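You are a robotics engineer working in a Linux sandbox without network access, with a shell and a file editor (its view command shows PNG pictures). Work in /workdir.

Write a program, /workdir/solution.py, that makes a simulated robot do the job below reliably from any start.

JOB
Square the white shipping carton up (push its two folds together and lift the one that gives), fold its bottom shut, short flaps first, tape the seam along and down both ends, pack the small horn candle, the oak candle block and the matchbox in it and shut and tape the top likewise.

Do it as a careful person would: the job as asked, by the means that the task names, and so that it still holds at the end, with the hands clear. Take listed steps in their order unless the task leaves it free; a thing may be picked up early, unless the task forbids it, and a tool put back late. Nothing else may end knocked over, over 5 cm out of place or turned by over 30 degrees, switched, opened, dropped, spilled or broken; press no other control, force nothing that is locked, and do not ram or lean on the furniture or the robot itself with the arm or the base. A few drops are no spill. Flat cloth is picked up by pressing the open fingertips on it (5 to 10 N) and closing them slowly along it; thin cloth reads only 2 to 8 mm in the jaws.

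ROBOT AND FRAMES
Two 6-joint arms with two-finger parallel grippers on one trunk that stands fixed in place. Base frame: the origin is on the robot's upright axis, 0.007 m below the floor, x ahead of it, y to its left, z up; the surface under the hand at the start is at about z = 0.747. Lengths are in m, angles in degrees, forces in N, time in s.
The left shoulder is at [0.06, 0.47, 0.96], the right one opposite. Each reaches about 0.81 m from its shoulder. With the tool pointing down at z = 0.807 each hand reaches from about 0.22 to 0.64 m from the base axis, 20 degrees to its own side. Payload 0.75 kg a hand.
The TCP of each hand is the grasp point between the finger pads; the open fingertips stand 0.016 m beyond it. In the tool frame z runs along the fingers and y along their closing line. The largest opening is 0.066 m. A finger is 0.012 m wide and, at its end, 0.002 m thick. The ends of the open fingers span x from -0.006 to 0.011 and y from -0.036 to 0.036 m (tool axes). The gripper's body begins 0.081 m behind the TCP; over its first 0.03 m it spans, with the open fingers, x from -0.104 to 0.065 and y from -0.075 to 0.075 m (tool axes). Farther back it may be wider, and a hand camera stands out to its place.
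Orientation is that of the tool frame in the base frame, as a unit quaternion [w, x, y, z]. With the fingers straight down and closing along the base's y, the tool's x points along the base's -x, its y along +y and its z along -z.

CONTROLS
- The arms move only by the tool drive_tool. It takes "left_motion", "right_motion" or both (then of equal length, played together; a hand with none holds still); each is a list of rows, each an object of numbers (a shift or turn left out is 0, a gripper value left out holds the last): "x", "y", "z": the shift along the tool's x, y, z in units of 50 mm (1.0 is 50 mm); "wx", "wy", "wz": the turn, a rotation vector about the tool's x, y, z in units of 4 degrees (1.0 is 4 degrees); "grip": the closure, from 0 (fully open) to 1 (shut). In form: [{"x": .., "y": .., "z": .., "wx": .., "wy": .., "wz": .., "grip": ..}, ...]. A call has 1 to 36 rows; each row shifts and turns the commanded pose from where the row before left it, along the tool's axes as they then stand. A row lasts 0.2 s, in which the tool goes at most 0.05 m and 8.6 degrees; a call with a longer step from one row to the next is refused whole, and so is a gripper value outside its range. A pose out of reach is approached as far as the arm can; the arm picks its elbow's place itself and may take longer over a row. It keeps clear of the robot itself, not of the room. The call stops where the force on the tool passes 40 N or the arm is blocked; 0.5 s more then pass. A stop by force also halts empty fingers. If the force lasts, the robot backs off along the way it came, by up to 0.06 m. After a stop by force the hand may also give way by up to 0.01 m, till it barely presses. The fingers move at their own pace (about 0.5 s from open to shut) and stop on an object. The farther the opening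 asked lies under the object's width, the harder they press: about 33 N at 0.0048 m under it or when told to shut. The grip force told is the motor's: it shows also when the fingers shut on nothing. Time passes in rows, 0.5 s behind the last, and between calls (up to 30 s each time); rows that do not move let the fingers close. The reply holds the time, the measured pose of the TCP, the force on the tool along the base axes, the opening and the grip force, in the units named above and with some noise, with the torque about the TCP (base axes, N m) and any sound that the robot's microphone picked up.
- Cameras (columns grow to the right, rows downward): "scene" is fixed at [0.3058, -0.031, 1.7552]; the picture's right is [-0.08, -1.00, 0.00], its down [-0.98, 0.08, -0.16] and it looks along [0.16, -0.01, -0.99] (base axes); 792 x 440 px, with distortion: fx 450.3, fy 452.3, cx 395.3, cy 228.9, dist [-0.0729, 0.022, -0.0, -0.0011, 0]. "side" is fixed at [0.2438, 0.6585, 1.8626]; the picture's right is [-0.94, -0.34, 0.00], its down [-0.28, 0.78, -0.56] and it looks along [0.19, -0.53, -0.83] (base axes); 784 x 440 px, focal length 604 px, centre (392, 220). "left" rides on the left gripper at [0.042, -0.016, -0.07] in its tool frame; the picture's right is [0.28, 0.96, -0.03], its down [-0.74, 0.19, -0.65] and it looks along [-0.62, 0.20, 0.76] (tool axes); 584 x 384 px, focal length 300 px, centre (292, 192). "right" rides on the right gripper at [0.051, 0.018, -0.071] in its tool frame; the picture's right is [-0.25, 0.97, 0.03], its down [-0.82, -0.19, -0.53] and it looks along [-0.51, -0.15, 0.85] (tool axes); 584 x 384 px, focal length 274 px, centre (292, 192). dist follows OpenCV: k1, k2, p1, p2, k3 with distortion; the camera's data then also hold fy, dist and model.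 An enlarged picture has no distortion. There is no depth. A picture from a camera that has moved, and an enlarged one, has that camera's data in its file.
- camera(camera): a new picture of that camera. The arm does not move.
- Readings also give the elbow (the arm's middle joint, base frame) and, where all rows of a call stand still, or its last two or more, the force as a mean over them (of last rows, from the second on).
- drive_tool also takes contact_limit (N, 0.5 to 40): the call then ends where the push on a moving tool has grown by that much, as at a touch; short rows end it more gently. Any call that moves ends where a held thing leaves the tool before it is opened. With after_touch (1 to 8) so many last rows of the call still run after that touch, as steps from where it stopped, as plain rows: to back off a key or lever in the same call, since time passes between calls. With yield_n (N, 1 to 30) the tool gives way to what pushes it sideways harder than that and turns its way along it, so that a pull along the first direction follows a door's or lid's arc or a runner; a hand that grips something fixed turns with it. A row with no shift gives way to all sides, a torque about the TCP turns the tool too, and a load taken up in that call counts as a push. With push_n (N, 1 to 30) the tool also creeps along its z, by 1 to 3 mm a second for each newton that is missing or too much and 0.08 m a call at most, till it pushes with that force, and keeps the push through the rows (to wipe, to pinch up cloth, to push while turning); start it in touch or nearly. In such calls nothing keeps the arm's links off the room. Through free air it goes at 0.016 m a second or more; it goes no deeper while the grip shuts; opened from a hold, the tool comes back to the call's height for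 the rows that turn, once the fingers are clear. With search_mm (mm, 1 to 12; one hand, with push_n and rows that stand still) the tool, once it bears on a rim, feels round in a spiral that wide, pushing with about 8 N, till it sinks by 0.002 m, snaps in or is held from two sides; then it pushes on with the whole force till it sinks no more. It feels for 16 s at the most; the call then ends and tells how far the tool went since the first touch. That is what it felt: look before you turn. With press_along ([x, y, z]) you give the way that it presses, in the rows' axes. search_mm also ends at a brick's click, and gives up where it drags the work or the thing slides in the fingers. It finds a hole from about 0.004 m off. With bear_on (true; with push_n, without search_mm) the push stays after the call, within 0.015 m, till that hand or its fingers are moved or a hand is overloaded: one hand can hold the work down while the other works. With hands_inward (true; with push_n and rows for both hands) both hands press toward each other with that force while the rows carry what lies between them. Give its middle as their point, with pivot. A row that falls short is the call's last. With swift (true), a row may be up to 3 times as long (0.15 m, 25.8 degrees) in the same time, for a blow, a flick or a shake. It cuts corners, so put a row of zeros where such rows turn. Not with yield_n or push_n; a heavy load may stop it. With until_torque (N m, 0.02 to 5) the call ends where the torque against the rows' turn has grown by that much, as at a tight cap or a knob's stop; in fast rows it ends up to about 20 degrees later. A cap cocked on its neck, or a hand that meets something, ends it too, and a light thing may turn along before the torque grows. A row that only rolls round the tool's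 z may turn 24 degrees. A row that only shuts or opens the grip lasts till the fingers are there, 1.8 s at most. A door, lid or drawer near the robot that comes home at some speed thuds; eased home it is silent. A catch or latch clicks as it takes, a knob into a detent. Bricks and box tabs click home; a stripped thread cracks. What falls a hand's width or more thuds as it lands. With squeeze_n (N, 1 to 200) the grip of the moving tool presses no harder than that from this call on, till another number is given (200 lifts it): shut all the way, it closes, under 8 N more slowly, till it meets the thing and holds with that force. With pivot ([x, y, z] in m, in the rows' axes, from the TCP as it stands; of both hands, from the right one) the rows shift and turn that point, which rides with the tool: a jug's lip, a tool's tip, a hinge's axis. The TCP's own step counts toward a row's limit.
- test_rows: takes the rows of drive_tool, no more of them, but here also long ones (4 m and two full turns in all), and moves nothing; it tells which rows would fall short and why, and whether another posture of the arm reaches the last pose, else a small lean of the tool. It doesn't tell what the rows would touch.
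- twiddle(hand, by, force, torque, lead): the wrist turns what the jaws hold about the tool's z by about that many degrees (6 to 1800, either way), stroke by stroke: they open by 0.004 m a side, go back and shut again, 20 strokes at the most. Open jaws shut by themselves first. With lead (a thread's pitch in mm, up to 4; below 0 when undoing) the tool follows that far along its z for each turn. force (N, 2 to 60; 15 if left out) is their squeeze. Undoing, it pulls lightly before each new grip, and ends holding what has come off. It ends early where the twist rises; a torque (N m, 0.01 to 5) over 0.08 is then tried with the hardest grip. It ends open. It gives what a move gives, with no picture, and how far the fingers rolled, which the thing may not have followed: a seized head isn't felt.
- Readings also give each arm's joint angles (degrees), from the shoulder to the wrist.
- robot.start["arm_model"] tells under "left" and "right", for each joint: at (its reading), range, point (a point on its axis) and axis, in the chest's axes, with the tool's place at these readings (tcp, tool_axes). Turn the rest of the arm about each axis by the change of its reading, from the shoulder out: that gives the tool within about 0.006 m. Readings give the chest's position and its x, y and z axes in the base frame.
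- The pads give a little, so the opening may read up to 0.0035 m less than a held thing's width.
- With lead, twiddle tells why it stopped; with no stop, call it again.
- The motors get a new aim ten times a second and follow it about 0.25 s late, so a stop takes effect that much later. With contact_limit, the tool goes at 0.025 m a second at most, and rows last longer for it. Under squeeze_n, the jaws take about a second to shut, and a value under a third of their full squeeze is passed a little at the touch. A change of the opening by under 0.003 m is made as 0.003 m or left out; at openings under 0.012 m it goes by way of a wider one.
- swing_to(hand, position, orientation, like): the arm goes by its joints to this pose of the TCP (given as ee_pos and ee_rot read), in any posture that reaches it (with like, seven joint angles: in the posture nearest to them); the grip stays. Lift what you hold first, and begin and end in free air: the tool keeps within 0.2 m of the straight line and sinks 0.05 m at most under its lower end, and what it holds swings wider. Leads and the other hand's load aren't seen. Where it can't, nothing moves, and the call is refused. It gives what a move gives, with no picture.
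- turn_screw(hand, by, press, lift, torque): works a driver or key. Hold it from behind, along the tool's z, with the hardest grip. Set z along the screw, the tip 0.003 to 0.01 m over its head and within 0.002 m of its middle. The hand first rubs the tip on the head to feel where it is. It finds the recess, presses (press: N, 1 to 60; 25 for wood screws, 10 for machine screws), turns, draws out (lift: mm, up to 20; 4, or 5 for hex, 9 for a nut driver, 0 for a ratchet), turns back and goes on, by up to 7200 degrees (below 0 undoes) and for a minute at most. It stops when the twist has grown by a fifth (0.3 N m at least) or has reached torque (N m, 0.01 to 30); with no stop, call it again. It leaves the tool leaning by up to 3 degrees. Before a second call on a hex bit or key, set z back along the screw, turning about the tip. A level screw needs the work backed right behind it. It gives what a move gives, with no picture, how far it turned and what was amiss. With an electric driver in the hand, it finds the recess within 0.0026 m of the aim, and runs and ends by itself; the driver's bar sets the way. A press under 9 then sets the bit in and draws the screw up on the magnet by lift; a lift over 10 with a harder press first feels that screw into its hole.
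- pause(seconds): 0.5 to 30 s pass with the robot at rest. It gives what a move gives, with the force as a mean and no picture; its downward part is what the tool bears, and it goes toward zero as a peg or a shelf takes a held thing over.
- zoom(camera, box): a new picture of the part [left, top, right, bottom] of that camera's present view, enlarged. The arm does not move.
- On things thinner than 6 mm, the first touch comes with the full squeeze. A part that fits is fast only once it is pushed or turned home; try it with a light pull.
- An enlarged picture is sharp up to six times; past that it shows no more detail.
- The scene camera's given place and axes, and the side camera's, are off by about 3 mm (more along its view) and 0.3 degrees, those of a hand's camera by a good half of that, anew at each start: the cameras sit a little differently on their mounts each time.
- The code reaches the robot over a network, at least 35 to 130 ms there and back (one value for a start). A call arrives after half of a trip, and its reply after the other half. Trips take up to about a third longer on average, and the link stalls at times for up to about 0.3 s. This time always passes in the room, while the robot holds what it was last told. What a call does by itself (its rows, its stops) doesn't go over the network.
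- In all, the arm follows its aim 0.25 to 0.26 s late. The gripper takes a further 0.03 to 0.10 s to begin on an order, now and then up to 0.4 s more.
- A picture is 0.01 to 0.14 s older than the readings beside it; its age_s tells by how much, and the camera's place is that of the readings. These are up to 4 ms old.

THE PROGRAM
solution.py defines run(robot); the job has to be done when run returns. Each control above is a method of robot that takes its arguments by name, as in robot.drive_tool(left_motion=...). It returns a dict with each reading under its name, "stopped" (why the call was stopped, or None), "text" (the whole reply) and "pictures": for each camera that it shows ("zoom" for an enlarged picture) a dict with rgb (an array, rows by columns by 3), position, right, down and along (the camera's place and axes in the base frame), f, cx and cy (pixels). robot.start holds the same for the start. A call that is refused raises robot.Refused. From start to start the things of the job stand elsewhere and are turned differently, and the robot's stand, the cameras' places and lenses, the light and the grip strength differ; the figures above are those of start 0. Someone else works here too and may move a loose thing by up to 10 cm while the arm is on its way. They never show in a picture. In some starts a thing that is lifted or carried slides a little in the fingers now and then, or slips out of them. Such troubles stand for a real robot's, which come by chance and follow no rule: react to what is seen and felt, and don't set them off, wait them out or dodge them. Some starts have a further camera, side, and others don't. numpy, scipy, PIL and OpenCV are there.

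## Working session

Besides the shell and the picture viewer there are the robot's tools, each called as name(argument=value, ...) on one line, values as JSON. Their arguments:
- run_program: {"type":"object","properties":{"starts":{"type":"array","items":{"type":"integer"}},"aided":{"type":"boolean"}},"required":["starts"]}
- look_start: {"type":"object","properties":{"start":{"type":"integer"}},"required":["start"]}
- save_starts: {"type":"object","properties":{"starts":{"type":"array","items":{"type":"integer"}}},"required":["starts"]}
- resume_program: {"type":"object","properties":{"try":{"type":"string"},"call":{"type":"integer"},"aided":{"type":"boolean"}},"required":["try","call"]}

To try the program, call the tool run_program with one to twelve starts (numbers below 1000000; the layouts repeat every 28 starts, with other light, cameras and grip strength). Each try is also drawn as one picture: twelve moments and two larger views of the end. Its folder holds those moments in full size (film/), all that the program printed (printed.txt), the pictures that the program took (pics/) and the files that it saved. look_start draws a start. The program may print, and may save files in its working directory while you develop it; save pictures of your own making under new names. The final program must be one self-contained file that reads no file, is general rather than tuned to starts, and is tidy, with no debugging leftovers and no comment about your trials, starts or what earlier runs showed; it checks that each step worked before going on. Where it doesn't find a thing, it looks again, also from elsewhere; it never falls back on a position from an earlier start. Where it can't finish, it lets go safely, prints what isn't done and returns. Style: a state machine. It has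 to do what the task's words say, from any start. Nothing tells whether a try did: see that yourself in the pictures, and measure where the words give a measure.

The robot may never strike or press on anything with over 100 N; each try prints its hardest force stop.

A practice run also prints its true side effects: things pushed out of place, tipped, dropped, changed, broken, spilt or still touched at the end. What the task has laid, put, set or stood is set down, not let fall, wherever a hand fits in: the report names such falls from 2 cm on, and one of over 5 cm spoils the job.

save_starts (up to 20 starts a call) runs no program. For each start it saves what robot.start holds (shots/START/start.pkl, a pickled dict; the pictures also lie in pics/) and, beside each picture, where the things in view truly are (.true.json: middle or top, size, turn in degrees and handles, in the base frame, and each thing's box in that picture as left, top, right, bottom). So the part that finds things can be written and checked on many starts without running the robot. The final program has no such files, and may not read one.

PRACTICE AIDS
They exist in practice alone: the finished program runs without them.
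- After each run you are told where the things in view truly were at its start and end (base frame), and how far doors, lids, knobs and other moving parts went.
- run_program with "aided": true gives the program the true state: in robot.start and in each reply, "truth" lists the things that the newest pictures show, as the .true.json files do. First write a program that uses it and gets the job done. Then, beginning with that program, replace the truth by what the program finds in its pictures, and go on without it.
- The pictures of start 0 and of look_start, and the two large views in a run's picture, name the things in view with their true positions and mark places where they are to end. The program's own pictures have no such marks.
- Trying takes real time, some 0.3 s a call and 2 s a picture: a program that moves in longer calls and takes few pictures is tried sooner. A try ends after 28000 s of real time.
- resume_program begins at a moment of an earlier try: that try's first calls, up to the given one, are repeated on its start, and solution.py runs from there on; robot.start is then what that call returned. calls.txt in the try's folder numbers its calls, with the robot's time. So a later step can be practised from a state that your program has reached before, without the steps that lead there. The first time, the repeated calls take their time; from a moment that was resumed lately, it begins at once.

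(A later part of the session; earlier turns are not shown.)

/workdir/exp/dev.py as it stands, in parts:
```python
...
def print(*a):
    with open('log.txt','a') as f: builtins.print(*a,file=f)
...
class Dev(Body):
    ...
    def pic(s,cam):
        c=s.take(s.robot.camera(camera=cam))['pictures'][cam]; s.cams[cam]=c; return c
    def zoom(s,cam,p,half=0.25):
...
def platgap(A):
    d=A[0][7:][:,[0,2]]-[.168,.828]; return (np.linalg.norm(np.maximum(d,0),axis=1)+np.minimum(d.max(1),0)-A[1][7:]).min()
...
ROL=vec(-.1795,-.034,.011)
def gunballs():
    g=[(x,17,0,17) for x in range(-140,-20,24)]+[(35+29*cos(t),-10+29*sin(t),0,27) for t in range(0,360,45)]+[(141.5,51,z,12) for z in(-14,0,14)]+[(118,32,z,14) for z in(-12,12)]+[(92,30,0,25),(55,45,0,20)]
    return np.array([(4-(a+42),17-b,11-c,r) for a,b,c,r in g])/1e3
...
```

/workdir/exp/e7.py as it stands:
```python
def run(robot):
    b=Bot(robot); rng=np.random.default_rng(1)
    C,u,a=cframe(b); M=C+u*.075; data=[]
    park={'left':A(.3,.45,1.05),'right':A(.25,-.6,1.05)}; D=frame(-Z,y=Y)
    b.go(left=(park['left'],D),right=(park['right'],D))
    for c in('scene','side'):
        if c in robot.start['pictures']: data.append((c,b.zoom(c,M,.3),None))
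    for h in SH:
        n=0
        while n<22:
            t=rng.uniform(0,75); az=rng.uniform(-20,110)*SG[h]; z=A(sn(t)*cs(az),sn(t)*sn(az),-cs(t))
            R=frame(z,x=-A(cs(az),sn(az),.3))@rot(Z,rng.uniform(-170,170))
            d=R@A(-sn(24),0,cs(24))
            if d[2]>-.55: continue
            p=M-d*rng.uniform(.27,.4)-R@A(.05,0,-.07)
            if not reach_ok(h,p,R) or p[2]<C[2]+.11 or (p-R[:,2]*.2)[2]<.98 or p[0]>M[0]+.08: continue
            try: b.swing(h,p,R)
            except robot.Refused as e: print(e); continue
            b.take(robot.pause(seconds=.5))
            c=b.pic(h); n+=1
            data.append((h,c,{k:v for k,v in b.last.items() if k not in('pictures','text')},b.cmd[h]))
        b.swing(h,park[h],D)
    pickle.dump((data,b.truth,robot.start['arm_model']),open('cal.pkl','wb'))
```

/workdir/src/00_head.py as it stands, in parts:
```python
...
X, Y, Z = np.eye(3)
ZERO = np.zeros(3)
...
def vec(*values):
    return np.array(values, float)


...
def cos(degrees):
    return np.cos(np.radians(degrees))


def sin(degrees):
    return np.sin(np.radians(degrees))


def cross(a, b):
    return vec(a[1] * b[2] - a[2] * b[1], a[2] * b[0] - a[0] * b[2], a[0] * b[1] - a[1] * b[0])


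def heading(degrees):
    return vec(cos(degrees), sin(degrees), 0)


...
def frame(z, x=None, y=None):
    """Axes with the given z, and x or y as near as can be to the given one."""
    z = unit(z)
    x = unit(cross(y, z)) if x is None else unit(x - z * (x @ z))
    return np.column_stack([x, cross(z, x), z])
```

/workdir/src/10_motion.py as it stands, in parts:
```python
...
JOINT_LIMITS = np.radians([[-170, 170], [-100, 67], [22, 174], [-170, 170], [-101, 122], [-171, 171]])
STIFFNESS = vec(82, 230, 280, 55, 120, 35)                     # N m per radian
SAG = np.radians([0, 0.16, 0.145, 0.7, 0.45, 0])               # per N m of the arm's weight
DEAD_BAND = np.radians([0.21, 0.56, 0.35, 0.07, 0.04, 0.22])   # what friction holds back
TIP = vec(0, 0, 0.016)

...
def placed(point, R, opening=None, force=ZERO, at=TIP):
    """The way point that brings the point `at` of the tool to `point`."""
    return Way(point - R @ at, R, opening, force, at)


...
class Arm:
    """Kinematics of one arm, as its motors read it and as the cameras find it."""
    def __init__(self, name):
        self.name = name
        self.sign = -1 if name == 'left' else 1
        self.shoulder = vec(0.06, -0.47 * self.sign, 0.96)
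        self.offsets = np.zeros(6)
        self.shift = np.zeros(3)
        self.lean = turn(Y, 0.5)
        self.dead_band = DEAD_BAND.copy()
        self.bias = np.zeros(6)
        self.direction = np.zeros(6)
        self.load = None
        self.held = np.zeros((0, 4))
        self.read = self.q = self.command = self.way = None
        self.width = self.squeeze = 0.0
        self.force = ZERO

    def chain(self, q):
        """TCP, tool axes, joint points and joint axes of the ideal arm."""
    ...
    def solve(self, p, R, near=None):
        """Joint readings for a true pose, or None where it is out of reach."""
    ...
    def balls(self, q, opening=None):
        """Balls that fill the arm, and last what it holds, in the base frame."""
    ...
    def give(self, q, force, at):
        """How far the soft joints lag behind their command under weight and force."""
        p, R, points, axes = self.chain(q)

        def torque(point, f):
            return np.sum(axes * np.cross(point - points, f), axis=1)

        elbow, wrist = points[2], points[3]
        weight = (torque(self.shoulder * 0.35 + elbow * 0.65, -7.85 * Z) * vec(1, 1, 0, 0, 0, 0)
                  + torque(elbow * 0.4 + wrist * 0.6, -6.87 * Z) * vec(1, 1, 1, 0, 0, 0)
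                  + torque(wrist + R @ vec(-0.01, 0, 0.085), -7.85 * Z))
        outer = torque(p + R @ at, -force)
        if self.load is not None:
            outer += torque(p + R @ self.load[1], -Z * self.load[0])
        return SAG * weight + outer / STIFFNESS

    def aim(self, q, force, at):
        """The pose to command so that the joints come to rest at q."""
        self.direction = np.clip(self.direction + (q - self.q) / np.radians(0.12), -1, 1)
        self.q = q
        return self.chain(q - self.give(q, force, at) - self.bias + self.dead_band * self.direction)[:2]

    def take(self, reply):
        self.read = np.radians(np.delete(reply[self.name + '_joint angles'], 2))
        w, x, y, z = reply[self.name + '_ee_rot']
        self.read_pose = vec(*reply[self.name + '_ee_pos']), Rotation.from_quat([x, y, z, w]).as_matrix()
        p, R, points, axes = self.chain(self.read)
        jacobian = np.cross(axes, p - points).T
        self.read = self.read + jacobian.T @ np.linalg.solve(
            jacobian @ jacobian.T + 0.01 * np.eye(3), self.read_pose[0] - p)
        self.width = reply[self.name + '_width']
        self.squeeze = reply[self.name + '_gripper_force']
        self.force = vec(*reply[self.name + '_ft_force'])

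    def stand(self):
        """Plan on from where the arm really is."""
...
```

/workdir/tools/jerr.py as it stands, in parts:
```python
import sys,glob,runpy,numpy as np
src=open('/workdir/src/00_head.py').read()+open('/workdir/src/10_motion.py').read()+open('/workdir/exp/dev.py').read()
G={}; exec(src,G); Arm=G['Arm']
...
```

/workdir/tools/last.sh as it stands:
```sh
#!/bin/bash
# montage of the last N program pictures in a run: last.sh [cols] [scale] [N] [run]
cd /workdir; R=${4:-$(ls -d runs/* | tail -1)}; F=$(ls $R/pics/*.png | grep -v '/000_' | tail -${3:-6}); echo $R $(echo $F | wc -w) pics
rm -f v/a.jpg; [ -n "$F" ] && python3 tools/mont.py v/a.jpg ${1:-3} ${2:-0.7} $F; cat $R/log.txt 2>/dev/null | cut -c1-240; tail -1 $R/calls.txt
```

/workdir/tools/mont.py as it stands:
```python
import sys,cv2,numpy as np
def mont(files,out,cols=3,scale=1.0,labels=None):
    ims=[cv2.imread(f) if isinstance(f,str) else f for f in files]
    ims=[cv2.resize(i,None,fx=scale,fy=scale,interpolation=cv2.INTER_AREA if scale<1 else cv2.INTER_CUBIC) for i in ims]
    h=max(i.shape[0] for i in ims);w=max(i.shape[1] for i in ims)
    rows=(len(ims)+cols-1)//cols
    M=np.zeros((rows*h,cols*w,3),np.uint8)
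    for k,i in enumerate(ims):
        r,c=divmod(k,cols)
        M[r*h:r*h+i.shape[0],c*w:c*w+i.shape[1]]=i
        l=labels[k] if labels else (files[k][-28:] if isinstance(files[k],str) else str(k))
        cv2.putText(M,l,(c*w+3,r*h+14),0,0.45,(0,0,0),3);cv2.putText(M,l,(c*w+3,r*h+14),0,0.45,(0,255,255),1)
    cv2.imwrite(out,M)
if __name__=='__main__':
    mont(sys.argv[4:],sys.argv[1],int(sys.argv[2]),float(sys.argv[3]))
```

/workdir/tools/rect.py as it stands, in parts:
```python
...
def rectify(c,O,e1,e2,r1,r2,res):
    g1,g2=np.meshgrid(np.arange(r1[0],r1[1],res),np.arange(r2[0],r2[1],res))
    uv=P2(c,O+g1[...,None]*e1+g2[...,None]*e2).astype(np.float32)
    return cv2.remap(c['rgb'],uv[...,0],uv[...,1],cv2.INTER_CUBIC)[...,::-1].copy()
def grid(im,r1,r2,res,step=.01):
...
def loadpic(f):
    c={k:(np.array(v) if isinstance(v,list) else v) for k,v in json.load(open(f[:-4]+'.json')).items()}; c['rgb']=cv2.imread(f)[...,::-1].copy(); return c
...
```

```bash
cd /workdir && tools/last.sh 2 1 2
```

```text
runs/033_start72 2 pics
[near] t=506.0 L e=[1 1 1] r=0.2 F=[ 3 -8 -3] w=66 R e=[ 7 -1 -1] r=0.9 F=[-9 -2 -7] w=22 | c=[0.409, -0.125, 0.874] 1 90 bbf=90? btf=2? fbf=90? lbf=90? ltf=-1? lw=87? rbf=90? 
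[far] t=519.3 L e=[-2  1  1] r=0.4 F=[-16   6   4] w=66 R e=[ 7 -1 -1] r=0.9 F=[-8 -2 -8] w=22 | c=[0.409, -0.125, 0.874] 1 90 bbf=90? btf=2? fbf=90? lbf=90? ltf=-1? lw=87? rbf=90? 
[zone] t=554.8 L e=[1 1 2] r=0.4 F=[-8  5  0] w=66 R e=[-1  0 -1] r=0.5 F=[17  7 -4] w=22 | c=[0.409, -0.125, 0.874] 1 90 bbf=90? btf=2? fbf=90? lbf=90? ltf=-1? lw=87? rbf=90? 
[zone] t=582.0 L e=[-2  1  0] r=0.3 F=[-10   5   0] w=66 R e=[ 1 -1  1] r=0.3 F=[12  7 -4] w=22 | c=[0.409, -0.125, 0.874] 1 90 bbf=90? btf=2? fbf=90? lbf=90? ltf=-1? lw=87? rbf=90? 
[zone] t=611.0 L e=[ 0 -1  1] r=0.8 F=[ 9 -5 -4] w=66 R e=[ 0 -1  2] r=0.6 F=[-3  0 -9] w=22 | c=[0.409, -0.125, 0.874] 1 90 bbf=90? btf=2? fbf=90? lbf=90? ltf=-1? lw=87? rbf=90? 
[zone] t=640.2 L e=[-1  1 -2] r=0.2 F=[-6  3 -2] w=66 R e=[ 2  1 -5] r=1.2 F=[ 0 -1  2] w=22 | c=[0.409, -0.125, 0.874] 1 90 bbf=90? btf=2? fbf=90? lbf=90? ltf=-1? lw=87? rbf=90? 
[zone] t=671.8 L e=[-1  2 -1] r=0.2 F=[11 -5 -3] w=66 R e=[2 1 0] r=0.4 F=[-21  -1 -10] w=22 | c=[0.409, -0.125, 0.874] 1 90 bbf=90? btf=2? fbf=90? lbf=90? ltf=-1? lw=87? rbf=90? 
414 671.8 s drive_tool
```

View /workdir/v/a.jpg

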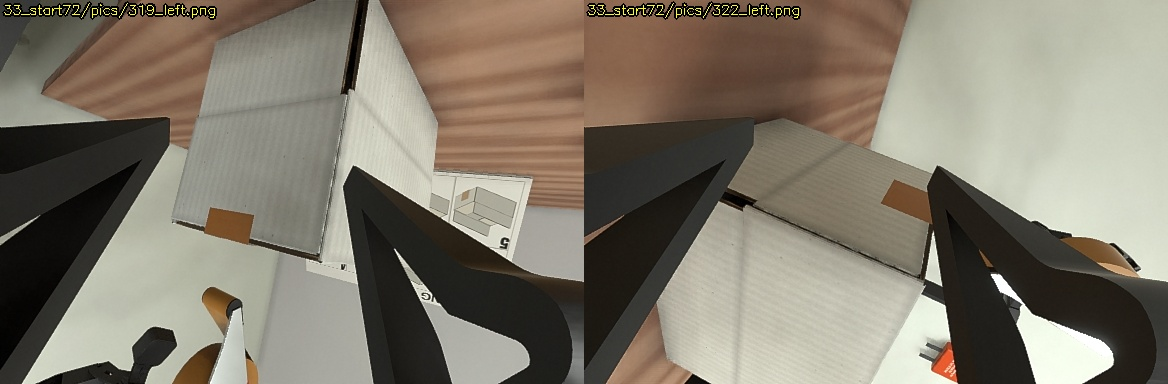

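```bash
cd /workdir && cat tools/rect.py | head -40; cat > tools/fric.py <<'E'
import sys,glob,pickle,numpy as np
src=open('/workdir/src/00_head.py').read()+open('/workdir/src/10_motion.py').read()
exec(src)
np.set_printoptions(precision=2,suppress=True,linewidth=200)
D=pickle.load(open('/workdir/runs/033_start72/fric.pkl','rb'))
import matplotlib; matplotlib.use('Agg'); import matplotlib.pyplot as plt
fig,ax=plt.subplots(4,6,figsize=(18,10))
for h in(0,1):
  E=[];T=[];Q=[];QC=[];G=[];LD=[];DI=[]
  for k,d in D:
    s,tq,ja=d[h]; a=Arm(s['name']); a.lean=np.eye(3); qc=a.solve(*s['command'],s['read']); q=a.solve(*s['read_pose'],s['read'])
    p,R,pts,axs=a.chain(q); J=np.vstack([np.cross(axs,p-pts).T,axs.T])
    tor=lambda pt,f: np.sum(axs*np.cross(pt-pts,f),axis=1)
    w=tor(a.shoulder*.35+pts[2]*.65,-7.85*Z)*vec(1,1,0,0,0,0)+tor(pts[2]*.4+pts[3]*.6,-6.87*Z)*vec(1,1,1,0,0,0)+tor(pts[3]+R@vec(-.01,0,.085),-7.85*Z)
    LD.append(tor(p+R@s['load'][1],-Z*s['load'][0]) if s['load'] else np.zeros(6))
    E.append(q-qc);T.append(J.T@np.r_[s['force'],tq]);Q.append(q);QC.append(qc);G.append(w);DI.append(s['direction'])
  E,T,Q,QC,G,LD,DI=map(np.array,(E,T,Q,QC,G,LD,DI)); E=np.degrees(E)
  pickle.dump((E,T,Q,QC,G,LD,DI),open(f'/tmp/fr{h}.pkl','wb'))
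  print('wait change',[np.degrees(Q[i]-Q[i-1]).round(2) for i,(k,_) in enumerate(D) if k=='wait'][:3])
  print('ja-ik',np.std([np.delete(d[h][2],2)-np.degrees(q) for (k,d),q in zip(D,Q)],axis=0))
  for j in range(6):
    ax[2*h,j].scatter((G+LD)[:,j],E[:,j],c=DI[:,j],s=8,cmap='coolwarm'); ax[2*h+1,j].scatter(E[:,j],T[:,j],c=G[:,j],s=8)
plt.tight_layout(); plt.savefig('/workdir/v/a.jpg',dpi=80)
E
python3 tools/fric.py
```

```text
import sys; sys.path.insert(0,'/workdir/exp')
from lib import *
from builtins import print
import cv2
def P2(c,P):
    d=P-c['position']; z=d@c['along']; x=d@c['right']/z; y=d@c['down']/z
    if 'dist' in c:
        k=c['dist']; r2=x*x+y*y; g=1+k[0]*r2+k[1]*r2*r2
        x,y=x*g+2*k[2]*x*y+k[3]*(r2+2*x*x),y*g+k[2]*(r2+2*y*y)+2*k[3]*x*y
    return np.stack([c['cx']+c['f']*x-.5,c['cy']+c.get('fy',c['f'])*y-.5],-1)
def rectify(c,O,e1,e2,r1,r2,res):
    g1,g2=np.meshgrid(np.arange(r1[0],r1[1],res),np.arange(r2[0],r2[1],res))
    uv=P2(c,O+g1[...,None]*e1+g2[...,None]*e2).astype(np.float32)
    return cv2.remap(c['rgb'],uv[...,0],uv[...,1],cv2.INTER_CUBIC)[...,::-1].copy()
def grid(im,r1,r2,res,step=.01):
    for v in np.arange(np.ceil(r1[0]/step)*step,r1[1],step):
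        x=int(round((v-r1[0])/res))
        for w in np.arange(np.ceil(r2[0]/step)*step,r2[1],step):
            y=int(round((w-r2[0])/res)); cv2.circle(im,(x,y),2 if round(v/step)%5==0 and round(w/step)%5==0 else 0,(255,0,0),-1)
        if round(v/step)%5==0: cv2.putText(im,str(round(v*1e3)),(x-10,12),0,.4,(0,255,255))
    for w in np.arange(np.ceil(r2[0]/step)*step,r2[1],step):
        if round(w/step)%5==0: cv2.putText(im,str(round(w*1e3)),(0,int((w-r2[0])/res)+4),0,.4,(0,255,255))
    return im
def loadpic(f):
    c={k:(np.array(v) if isinstance(v,list) else v) for k,v in json.load(open(f[:-4]+'.json')).items()}; c['rgb']=cv2.imread(f)[...,::-1].copy(); return c
def trueflat(tr):
    T={t['name'][22:]:t for t in tr if 'carton' in t['name']}
    L={'':(.11,0),'left wall':(.075,0),'back wall':(.26,0),'right wall':(.295,0)}
    for e,s in(('top',1),('bottom',-1)):
        L.update({f'front {e} flap':(.11,s*.089),f'back {e} flap':(.26,s*.089),f'left {e} flap':(.075,s*.085),f'right {e} flap':(.295,s*.085)})
    a=np.array([complex(*L[k]) for k in T if k in L]); b=np.array([complex(*T[k]['centre'][:2]) for k in T if k in L])
    r=np.sum((b-b.mean())*np.conj(a-a.mean())); r/=abs(r); o=b.mean()-r*a.mean()
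    zs=[T[k]['centre'][2]-{'':.002,'f':.002,'l':.0086,'b':.0112,'r':.0046}[k[:1]] for k in T if k in L]
    u=A(r.real,r.imag,0); return A(o.real,o.imag,np.mean(zs)),u,np.cross(Z,u)Traceback (most recent call last):
  File "/workdir/tools/fric.py", line 6, in <module>
    import matplotlib; matplotlib.use('Agg'); import matplotlib.pyplot as plt
    ^^^^^^^^^^^^^^^^^
ModuleNotFoundError: No module named 'matplotlib'
```

View /workdir/v/a.jpg

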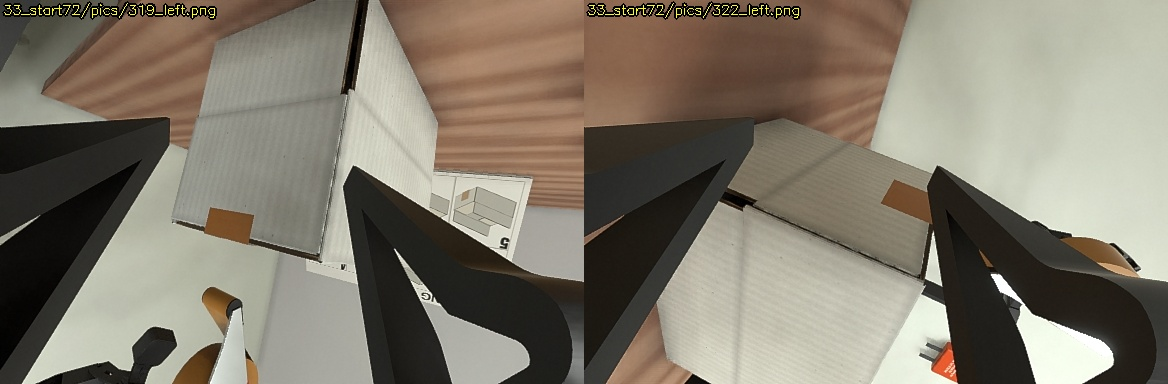

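```bash
cd /workdir && cat > tools/plot.py <<'E'
import cv2,numpy as np
def scat(x,y,c=None,W=240,H=170):
    im=np.full((H,W,3),255,np.uint8); c=np.zeros(len(x)) if c is None else (c-c.min())/(np.ptp(c)+1e-9)
    X=lambda v:int(8+(v-x.min())/(np.ptp(x)+1e-9)*(W-16)); Y=lambda v:int(H-14-(v-y.min())/(np.ptp(y)+1e-9)*(H-28))
    cv2.line(im,(0,Y(0)),(W,Y(0)),(200,200,200))
    for a,b,k in zip(x,y,c): cv2.circle(im,(X(a),Y(b)),2,(int(255*(1-k)),0,int(255*k)),-1)
    cv2.putText(im,f'x {x.min():.2f}..{x.max():.2f} y {y.min():.2f}..{y.max():.2f}',(2,10),0,.38,(0,0,0)); cv2.rectangle(im,(0,0),(W-1,H-1),(0,0,0)); return im
E
python3 - <<'E'
import re
s=open('/workdir/tools/fric.py').read()
s=s.replace("import matplotlib; matplotlib.use('Agg'); import matplotlib.pyplot as plt\nfig,ax=plt.subplots(4,6,figsize=(18,10))","from plot import scat; rows=[]")
s=s[:s.index("  for j in range(6):")]+"  rows+=[np.hstack([scat((G+LD)[:,j] if j else G[:,1],E[:,j],DI[:,j]) for j in range(6)]),np.hstack([scat(E[:,j],T[:,j],G[:,j]) for j in range(6)])]\ncv2.imwrite('/workdir/v/a.jpg',np.vstack(rows))"
open('/workdir/tools/fric.py','w').write(s)
E
python3 tools/fric.py; cd tools; python3 - <<'E'
from rect import *
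o=[]
for f,x in(('319',.297),('322',.525)):
    c=loadpic(f'/workdir/runs/033_start72/pics/{f}_left.png'); r1,r2=(-.1,.1),(-.03,.11)
    o.append(grid(rectify(c,np.array([x,-.05,.927]),np.array([0,1.,0]),np.array([0,0,-1.]),r1,r2,.0005),r1,r2,.0005))
cv2.imwrite('/workdir/v/b.jpg',np.hstack(o))
E
```

```text
wait change [array([-0.06,  0.13, -0.12,  0.12, -0.03, -0.19]), array([ 0.02, -0.17,  0.23,  0.14, -0.08, -0.07]), array([-0.02,  0.03,  0.02,  0.27,  0.07, -0.08])]
ja-ik [0.04 0.05 0.06 0.07 0.07 0.08]
wait change [array([-0.  ,  0.02, -0.25, -0.2 , -0.22,  0.4 ]), array([ 0.  , -0.03,  0.11,  0.  , -0.07, -0.01]), array([ 0.02, -0.03,  0.09,  0.06, -0.08, -0.16])]
ja-ik [0.04 0.06 0.09 0.09 0.08 0.1 ]
```

View /workdir/v/a.jpg

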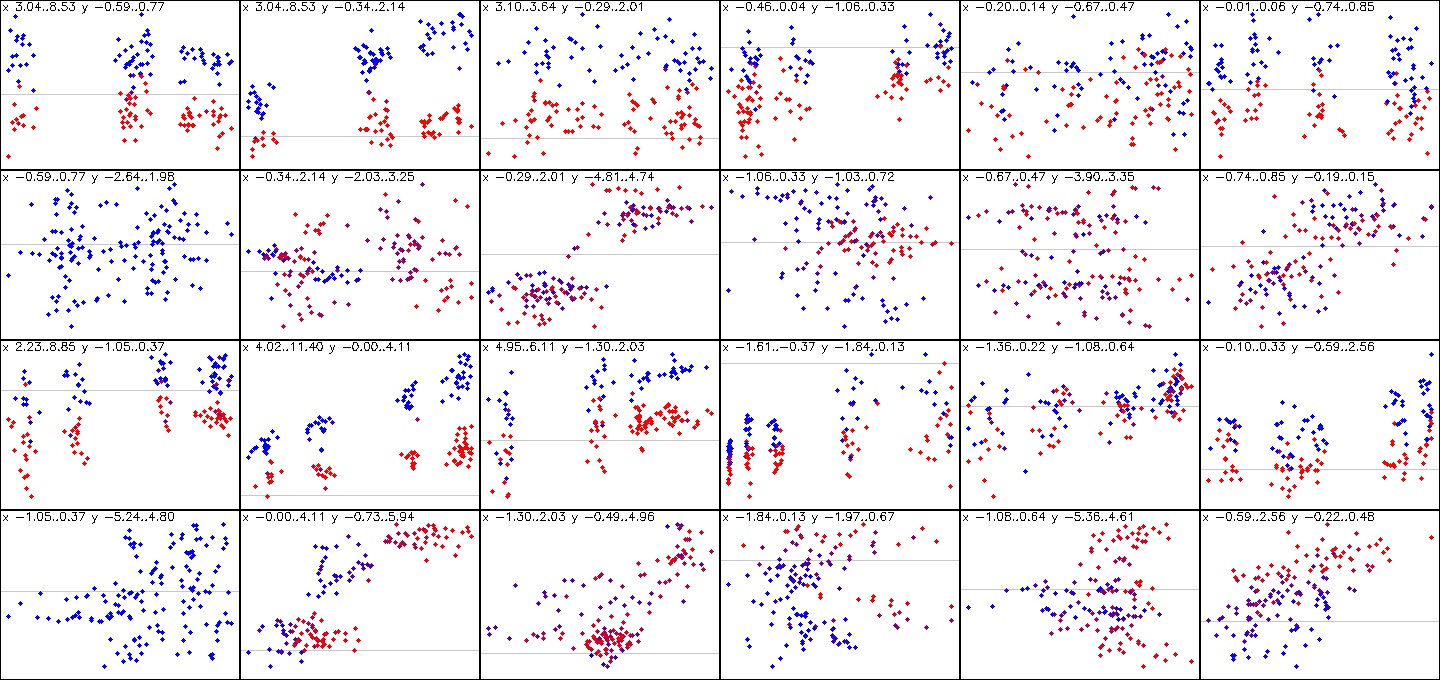

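View /workdir/v/b.jpg

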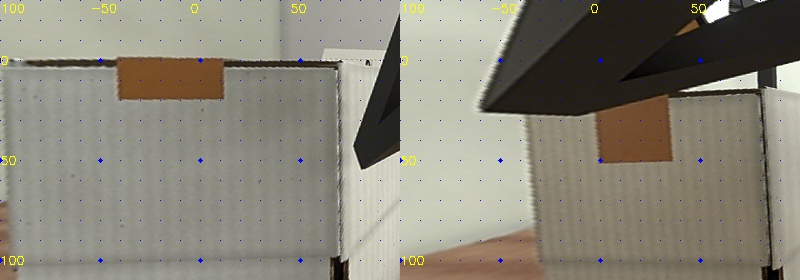

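```bash
cd /workdir && cat > tools/fric2.py <<'E'
import sys,glob,pickle,numpy as np
exec(open('/workdir/src/00_head.py').read()+open('/workdir/src/10_motion.py').read())
from plot import scat; rows=[]
np.set_printoptions(precision=2,suppress=True,linewidth=200)
D=pickle.load(open('/workdir/runs/033_start72/fric.pkl','rb'))
for h in(0,1):
    E,T,Q,QC,G,LD,DI=pickle.load(open(f'/tmp/fr{h}.pkl','rb')); a=Arm(['left','right'][h]); W=G+LD
    J=[]
    for q in Q: p,R,pts,axs=a.chain(q); J.append(np.vstack([np.cross(axs,p-pts).T,axs.T]))
    J=np.array(J); Ji=np.linalg.inv(J); F=np.array([d[h][0]['force'] for k,d in D]); TQ=np.array([d[h][1] for k,d in D])
    def res(x): return E-(x[:6]*W-(x[6:12]+x[12:18]*np.abs(W))*DI+np.degrees(Ji@np.r_[x[18:21]/1e3,np.radians(x[21:24])]))
    x=least_squares(lambda x:np.r_[res(x).ravel(),x[:18]*.3],np.zeros(24),loss='soft_l1',f_scale=.3).x; print(x.reshape(4,6),'\nres',res(x).std(0))
    C=np.einsum('nij,nj->ni',J,np.radians(res(x))); C[:,:3]*=1e3; C[:,3:]=np.degrees(C[:,3:]); print('cart',C.std(0),'lag1',np.array([np.corrcoef(C[1:,j],C[:-1,j])[0,1] for j in range(6)]))
    rows.append(np.hstack([scat(np.arange(len(C))*1.,C[:,j]) for j in range(6)]))
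    t=np.c_[np.einsum('nij,ni->nj',J[:,:3,:3],F),np.einsum('nij,ni->nj',J[:,3:,3:],TQ)]
    rows.append(np.hstack([scat(W[:,j] if j else W[:,1],t[:,j],DI[:,j]) for j in range(6)]))
cv2.imwrite('/workdir/v/a.jpg',np.vstack(rows))
E
python3 tools/fric2.py
```

```text
[[ 0.    0.14  0.28  0.88  0.46  0.26]
 [ 0.28  0.01  0.59  0.11  0.14  0.28]
 [-0.    0.1  -0.03  0.24 -0.21 -0.12]
 [ 0.85 -0.62  1.43 -0.07 -0.32 -0.  ]] 
res [0.14 0.18 0.27 0.17 0.21 0.23]
cart [1.   0.83 0.94 0.14 0.17 0.16] lag1 [0.58 0.46 0.54 0.03 0.34 0.2 ]
[[ 0.    0.19  0.2   0.84  0.53  1.72]
 [ 0.23  0.11  0.18  0.27  0.01  0.35]
 [ 0.    0.09  0.06 -0.05  0.13  0.41]
 [ 1.01 -0.21  0.27  0.1   0.21  0.07]] 
res [0.16 0.27 0.41 0.26 0.22 0.39]
cart [1.03 0.96 1.62 0.13 0.2  0.16] lag1 [0.42 0.46 0.45 0.22 0.2  0.21]
```

View /workdir/v/a.jpg

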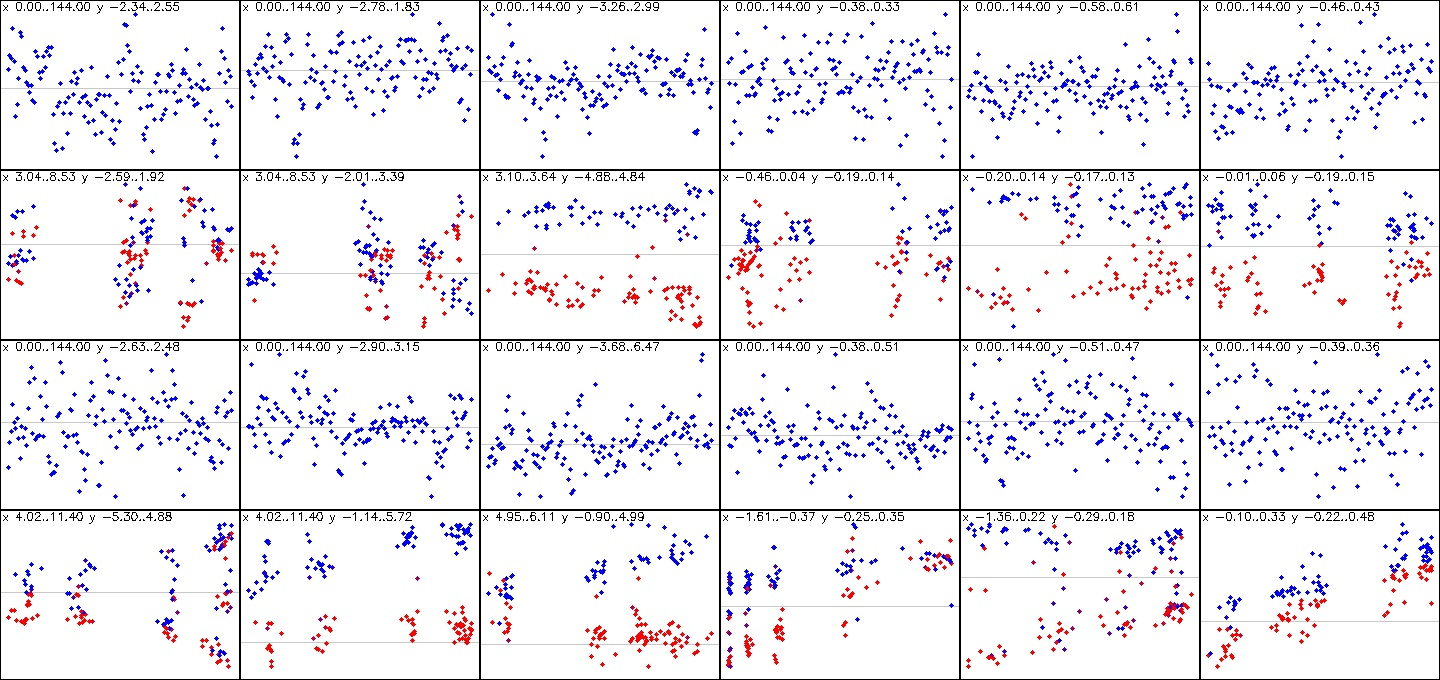

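```bash
cd /workdir && python3 - <<'E'
s=open('src/10_motion.py').read()
s=s.replace("""STIFFNESS = vec(82, 230, 280, 55, 120, 35)                     # N m per radian
SAG = np.radians([0, 0.16, 0.145, 0.7, 0.45, 0])               # per N m of the arm's weight
DEAD_BAND = np.radians([0.21, 0.56, 0.35, 0.07, 0.04, 0.22])   # what friction holds back
""","""STIFFNESS = vec(82, 230, 280, 60, 120, 33)                     # N m per radian
SAG = np.radians([0, 0.15, 0.19, 0.8, 0.45, 1.0])              # per N m of the arm's weight
DEAD_BAND = np.radians([0.23, 0.03, 0.24, 0.12, 0.07, 0.26])   # what friction holds back
LOAD_BAND = np.radians([0, 0.092, 0.05, 0.04, 0.04, 0.1])      # and per N m on the joint
""")
s=s.replace("        self.dead_band = DEAD_BAND.copy()\n","")
s=s.replace("        return SAG * weight + outer / STIFFNESS\n","        friction = (DEAD_BAND + LOAD_BAND * np.abs(weight + outer)) * self.direction\n        return SAG * weight + outer / STIFFNESS - friction\n")
s=s.replace(" - self.bias + self.dead_band * self.direction)[:2]"," - self.bias)[:2]")
s=s.replace("        self.force = ZERO\n","        self.force = self.torque = ZERO\n").replace("""'_ft_force'])\n""","""'_ft_force'])\n        self.torque = vec(*reply[self.name + '_ft_torque'])\n""")
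open('src/10_motion.py','w').write(s)
E
cat > tools/env.py <<'E'
import builtins
exec(open('/workdir/src/00_head.py').read()+open('/workdir/src/10_motion.py').read()+open('/workdir/exp/dev.py').read()); print=builtins.print
E
cat > tools/scan1.py <<'E'
exec(open('/workdir/tools/env.py').read())
R_=Arm('right'); R_.held=gunballs(); R_.width=.022
def ok(cx,cy,yaw,tf,tn,br):
    u=heading(yaw); a=cross(Z,u); s=-u; m=99
    for H in(.927,.86):
        top=vec(cx,cy,H); q=np.radians([0,0,0,90*br,60*br,0])
        for x,h,th in((.15,-.055,tf),(.15,.015,tf),(.1,.012,-10),(0,.012,-10),(-.11,.012,-10),(-.13,0,-45),(-.13,0,tn),(-.13,-.06,tn),(-.17,-.08,-45)):
            w=placed(top+u*x+Z*h,frame(a,x=Z*cos(th)-s*sin(th)),at=ROL); q=R_.solve(w.p,w.R,q)
            if q is None or np.sign(q[4])!=br: return -1
            m=min(m,np.degrees(np.minimum(q-JOINT_LIMITS[:,0],JOINT_LIMITS[:,1]-q)).min(),platgap(R_.balls(q))*1e3)
    return m
for br in(1,-1):
  for tf,tn in((20,-70),(40,-80)):
    print('branch',br,tf,tn)
    for yaw in(10,0,-10,-20,-30,-45):
        print('%4d'%yaw,' | '.join(' '.join('%3d'%ok(cx,cy,yaw,tf,tn,br) for cy in(.02,-.04,-.1,-.16)) for cx in(.38,.41,.44,.47)))
E
python3 tools/scan1.py
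```

```text
branch 1 20 -70
  10  -1  -1  -1  -1 |  -1  -1  -1  -1 |  -1  -1  -1  -1 |  -1  -1  -1  -1
   0  -1  -1 -12 -12 |  -1  -1  -1  -1 |  -1  -1  -1  -1 |  -1  -1  -1  -1
 -10  -1  -1  -1  -1 |  -1  -1  -1  -1 |  -1  -1  -1 -12 |  -1  -1  -1  -1
 -20  -1  -1  -1  -1 |  -1  -1  -1  -1 |  -1  -1  -1  -1 |  -1  -1  -1  -1
 -30  -1  -1  -1  -1 |  -1  -1  -1  -1 |  -1  -1  -1  -1 |  -1  -1  -1  -1
 -45  -1  -1  -1  -1 |  -1  -1  -1  -1 |  -1  -1  -1  -1 |  -1  -1  -1  -1
branch 1 40 -80
  10  -1  -1  -1  -1 |  -1  -1  -1  -1 |  -1  -1  -1  -1 |  -1  -1  -1  -1
   0  -1  -1  -1  -1 |  -1  -1  -1  -1 |  -1  -1  -1  -1 |  -1  -1  -1  -1
 -10  -1  -1  -1  -1 |  -1  -1  -1  -1 |  -1  -1  -1  -1 |  -1  -1  -1  -1
 -20  -1  -1  -1  -1 |  -1  -1  -1  -1 |  -1  -1  -1  -1 |  -1  -1  -1  -1
 -30  -1  -1  -1  -1 |  -1  -1  -1  -1 |  -1  -1  -1  -1 |  -1  -1  -1  -1
 -45  -1  -1  -1  -1 |  -1  -1  -1  -1 |  -1  -1  -1  -1 |  -1  -1  -1  -1
branch -1 20 -70
  10  -1  -1  -1  -1 |  -1  -1  -1  -1 |  -1  -1  -1  -1 |  -1  -1  -1  -1
   0  -1  -1 -12  -1 |  -1  -1  -1  -1 |  -1  -1  -1  -1 |  -1  -1  -1  -1
 -10 -12 -12 -12 -12 |  -1 -12 -12 -12 |  -1  -1  -1 -12 |  -1  -1  -1  -1
 -20  -1  -1  -1 -12 |  -1  -1 -12 -12 |  -1 -12 -12 -12 |  -1 -12 -12 -12
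 -30  -1  -1 -12  -1 |  -1  -1  -1  -1 |  -1  -1  -1  -1 | -12  -1  -1 -12
 -45 -12  -1  -1  -1 | -12  -1  -1  -1 |  -1  -1  -1  -1 |  -1  -1  -1  -1
branch -1 40 -80
  10  -1  -1  -1  -1 |  -1  -1  -1  -1 |  -1  -1  -1  -1 |  -1  -1  -1  -1
   0  -1  -1  -1  -1 |  -1  -1  -1  -1 |  -1  -1  -1  -1 |  -1  -1  -1  -1
 -10  -1  -1 -42  -1 |  -1  -1  -1  -1 |  -1  -1  -1  -1 |  -1  -1  -1  -1
 -20  -1  -1  -1 -42 |  -1  -1 -42 -42 |  -1  -1  -1 -42 |  -1  -1  -1  -1
 -30  -1  -1 -42  -1 |  -1  -1  -1  -1 |  -1  -1  -1  -1 | -34  -1  -1 -34
 -45  -1  -1  -1  -1 | -42  -1  -1  -1 |  -1  -1  -1  -1 |  -1  -1  -1  -1
```

```bash
cd /workdir && python3 - <<'E'
s=open('tools/scan1.py').read()
s=s.replace("((.15,-.055,tf),(.15,.015,tf),(.1,.012,-10),(0,.012,-10),(-.11,.012,-10),(-.13,0,-45),(-.13,0,tn),(-.13,-.06,tn),(-.17,-.08,-45))","((.14,-.052,tf),(.13,.015,tf),(.1,.012,-10),(0,.012,-10),(-.11,.012,-10),(-.13,0,-45),(-.126,0,tn),(-.126,-.052,tn),(-.17,-.07,-20))")
s=s.replace("((20,-70),(40,-80))","((5,-48),(20,-52))").replace("for H in(.927,.86)","for H in(.93,.85)").replace("(.38,.41,.44,.47)","(.39,.42,.45,.48)")
open('tools/scan1.py','w').write(s)
E
python3 tools/scan1.py; python3 - <<'E'
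import json,glob,numpy as np
z=[]
for i in range(28):
    for f in glob.glob(f'/workdir/shots/{i}/pics/*scene.true.json'):
        z+=[t['centre'][2]-.002 for t in json.load(open(f))['things'] if t['name']=='white shipping carton']
print(np.round(sorted(z),3))
E
```

```text
branch 1 5 -48
  10  -1  -1   4   9 |  -1  -1  -1  -1 |  -1  -1  -1  -1 |  -1  -1  -1  -1
   0   0  11  16   8 |  -1  -1   9  12 |  -1  -1  -1   3 |  -1  -1  -1  -1
 -10  -1  -1  -1   2 |  -1  -1   4  12 |  -1   5  11  15 |  -1  -1   5   8
 -20  -1  -1  -1  -1 |  -1  -1  -1  -1 |  -1  -1  -1  -1 |  -1  -1  -1   3
 -30  -1  -1  -1  -1 |  -1  -1  -1  -1 |  -1  -1  -1  -1 |  -1  -1  -1  -1
 -45  -1  -1  -1  -1 |  -1  -1  -1  -1 |  -1  -1  -1  -1 |  -1  -1  -1  -1
branch 1 20 -52
  10  -1  -1  -1  -1 |  -1  -1  -1  -1 |  -1  -1  -1  -1 |  -1  -1  -1  -1
   0  -1  -1   3   7 |  -1  -1  -1  -1 |  -1  -1  -1  -1 |  -1  -1  -1  -1
 -10  -1  -1  -1  -1 |  -1  -1   1   9 |  -1  -1  -1   2 |  -1  -1  -1  -1
 -20  -1  -1  -1  -1 |  -1  -1  -1  -1 |  -1  -1  -1  -1 |  -1  -1  -1   1
 -30  -1  -1  -1  -1 |  -1  -1  -1  -1 |  -1  -1  -1  -1 |  -1  -1  -1  -1
 -45  -1  -1  -1  -1 |  -1  -1  -1  -1 |  -1  -1  -1  -1 |  -1  -1  -1  -1
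branch -1 5 -48
  10  -1  -1  -1  -1 |  -1  -1  -1  -1 |  -1  -1  -1  -1 |  -1  -1  -1  -1
   0  -1  -1  -1  -1 |  -1  -1  -1  -1 |  -1  -1  -1  -1 |  -1  -1  -1  -1
 -10   4   1  -1  -1 |  -1  -1  -1  -1 |  -1  -1  -1  -1 |  -1  -1  -1  -1
 -20  -1  -1  -1   2 |  -1  -1   0   3 |  -1   0   3  -1 |   3   2  -1  -1
 -30  -1  -1   0  -1 |  -1  -1  -1  -1 |  -1  -1  -1  -1 |  -1  -1  -1   0
 -45   3  -1  -1  -1 |  -1  -1  -1  -1 |  -1  -1  -1  -1 |  -1  -1  -1  -1
branch -1 20 -52
  10  -1  -1  -1  -1 |  -1  -1  -1  -1 |  -1  -1  -1  -1 |  -1  -1  -1  -1
   0  -1  -1  -1  -1 |  -1  -1  -1  -1 |  -1  -1  -1  -1 |  -1  -1  -1  -1
 -10   4   1  -1  -1 |  -1  -1  -1  -1 |  -1  -1  -1  -1 |  -1  -1  -1  -1
 -20  -1  -1  -1   2 |  -1  -1   0   3 |  -1   0   3  -1 |  -1   2  -1  -1
 -30  -1  -1   0  -1 |  -1  -1  -1  -1 |  -1  -1  -1  -1 |  -1  -1  -1   0
 -45   3  -1  -1  -1 |  -1  -1  -1  -1 |  -1  -1  -1  -1 |  -1  -1  -1  -1
[0.73  0.731 0.733 0.733 0.734 0.735 0.735 0.735 0.736 0.737 0.738 0.738
 0.739 0.739 0.739 0.739 0.742 0.743 0.744 0.745 0.745 0.745 0.746 0.747
 0.747 0.748 0.749]
```

```bash
cd /workdir/tools && python3 - <<'E'
from rect import *
import pickle
o=[]
for i in range(28):
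    S=pickle.load(open(f'/workdir/shots/{i}/start.pkl','rb')); c=S['pictures']['scene']; c={k:(np.array(v) if isinstance(v,list) else v) for k,v in c.items()}
    r1,r2=(-.55,.75),(-.85,-.13); res=.0036
    im=rectify(c,np.array([0,0,.74]),np.array([0,-1.,0]),np.array([-1.,0,0]),r1,r2,res)
    px=lambda x,y:(int((-y-r1[0])/res),int((-x-r2[0])/res))
    cv2.rectangle(im,px(.315,-.05),px(.545,-.21),(0,255,0),1); cv2.line(im,px(.3,.55),px(.3,-.75),(0,255,255),1)
    cv2.putText(im,str(i),(3,18),0,.6,(0,255,255),2); o.append(im)
cv2.imwrite('/workdir/v/a.jpg',np.vstack([np.hstack(o[i:i+4]) for i in range(0,28,4)]))
print([j['range'] for j in S['arm_model']['right']['joints']] if 'joints' in S['arm_model']['right'] else S['arm_model']['right'])
E
```

```text
{'at': [39.42, 2.5, 0.0, 93.17, -0.05, 85.42, 39.1], 'range': [[-175.0, 175.0], [-104.0, 70.0], [0.0, 0.0], [2.0, 178.0], [-175.0, 175.0], [-105.0, 126.0], [-175.0, 175.0]], 'point': [[0.06, -0.47, -0.048], [0.06, -0.47, 0.0], [0.06, -0.47, 0.0], [0.1161, -0.4239, 0.2971], [0.2698, -0.2975, 0.2774], [0.3467, -0.2343, 0.2675], [0.3452, -0.2357, 0.1627]], 'axis': [[0.0, 0.0, 1.0], [-0.635, 0.7725, 0.0], [0.0, 0.0, 0.0], [-0.635, 0.7725, 0.0], [0.7687, 0.6319, -0.0988], [-0.6351, 0.7724, -0.0009], [-0.0142, -0.0128, -0.9998]], 'slides': [False, False, False, False, False, False, False], 'tcp': [0.3439, -0.2369, 0.0678], 'tool_axes': [[-0.9999, -0.0049, 0.0134], [-0.0051, 0.9999, -0.0128], [-0.0134, -0.0128, -0.9998]]}
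```

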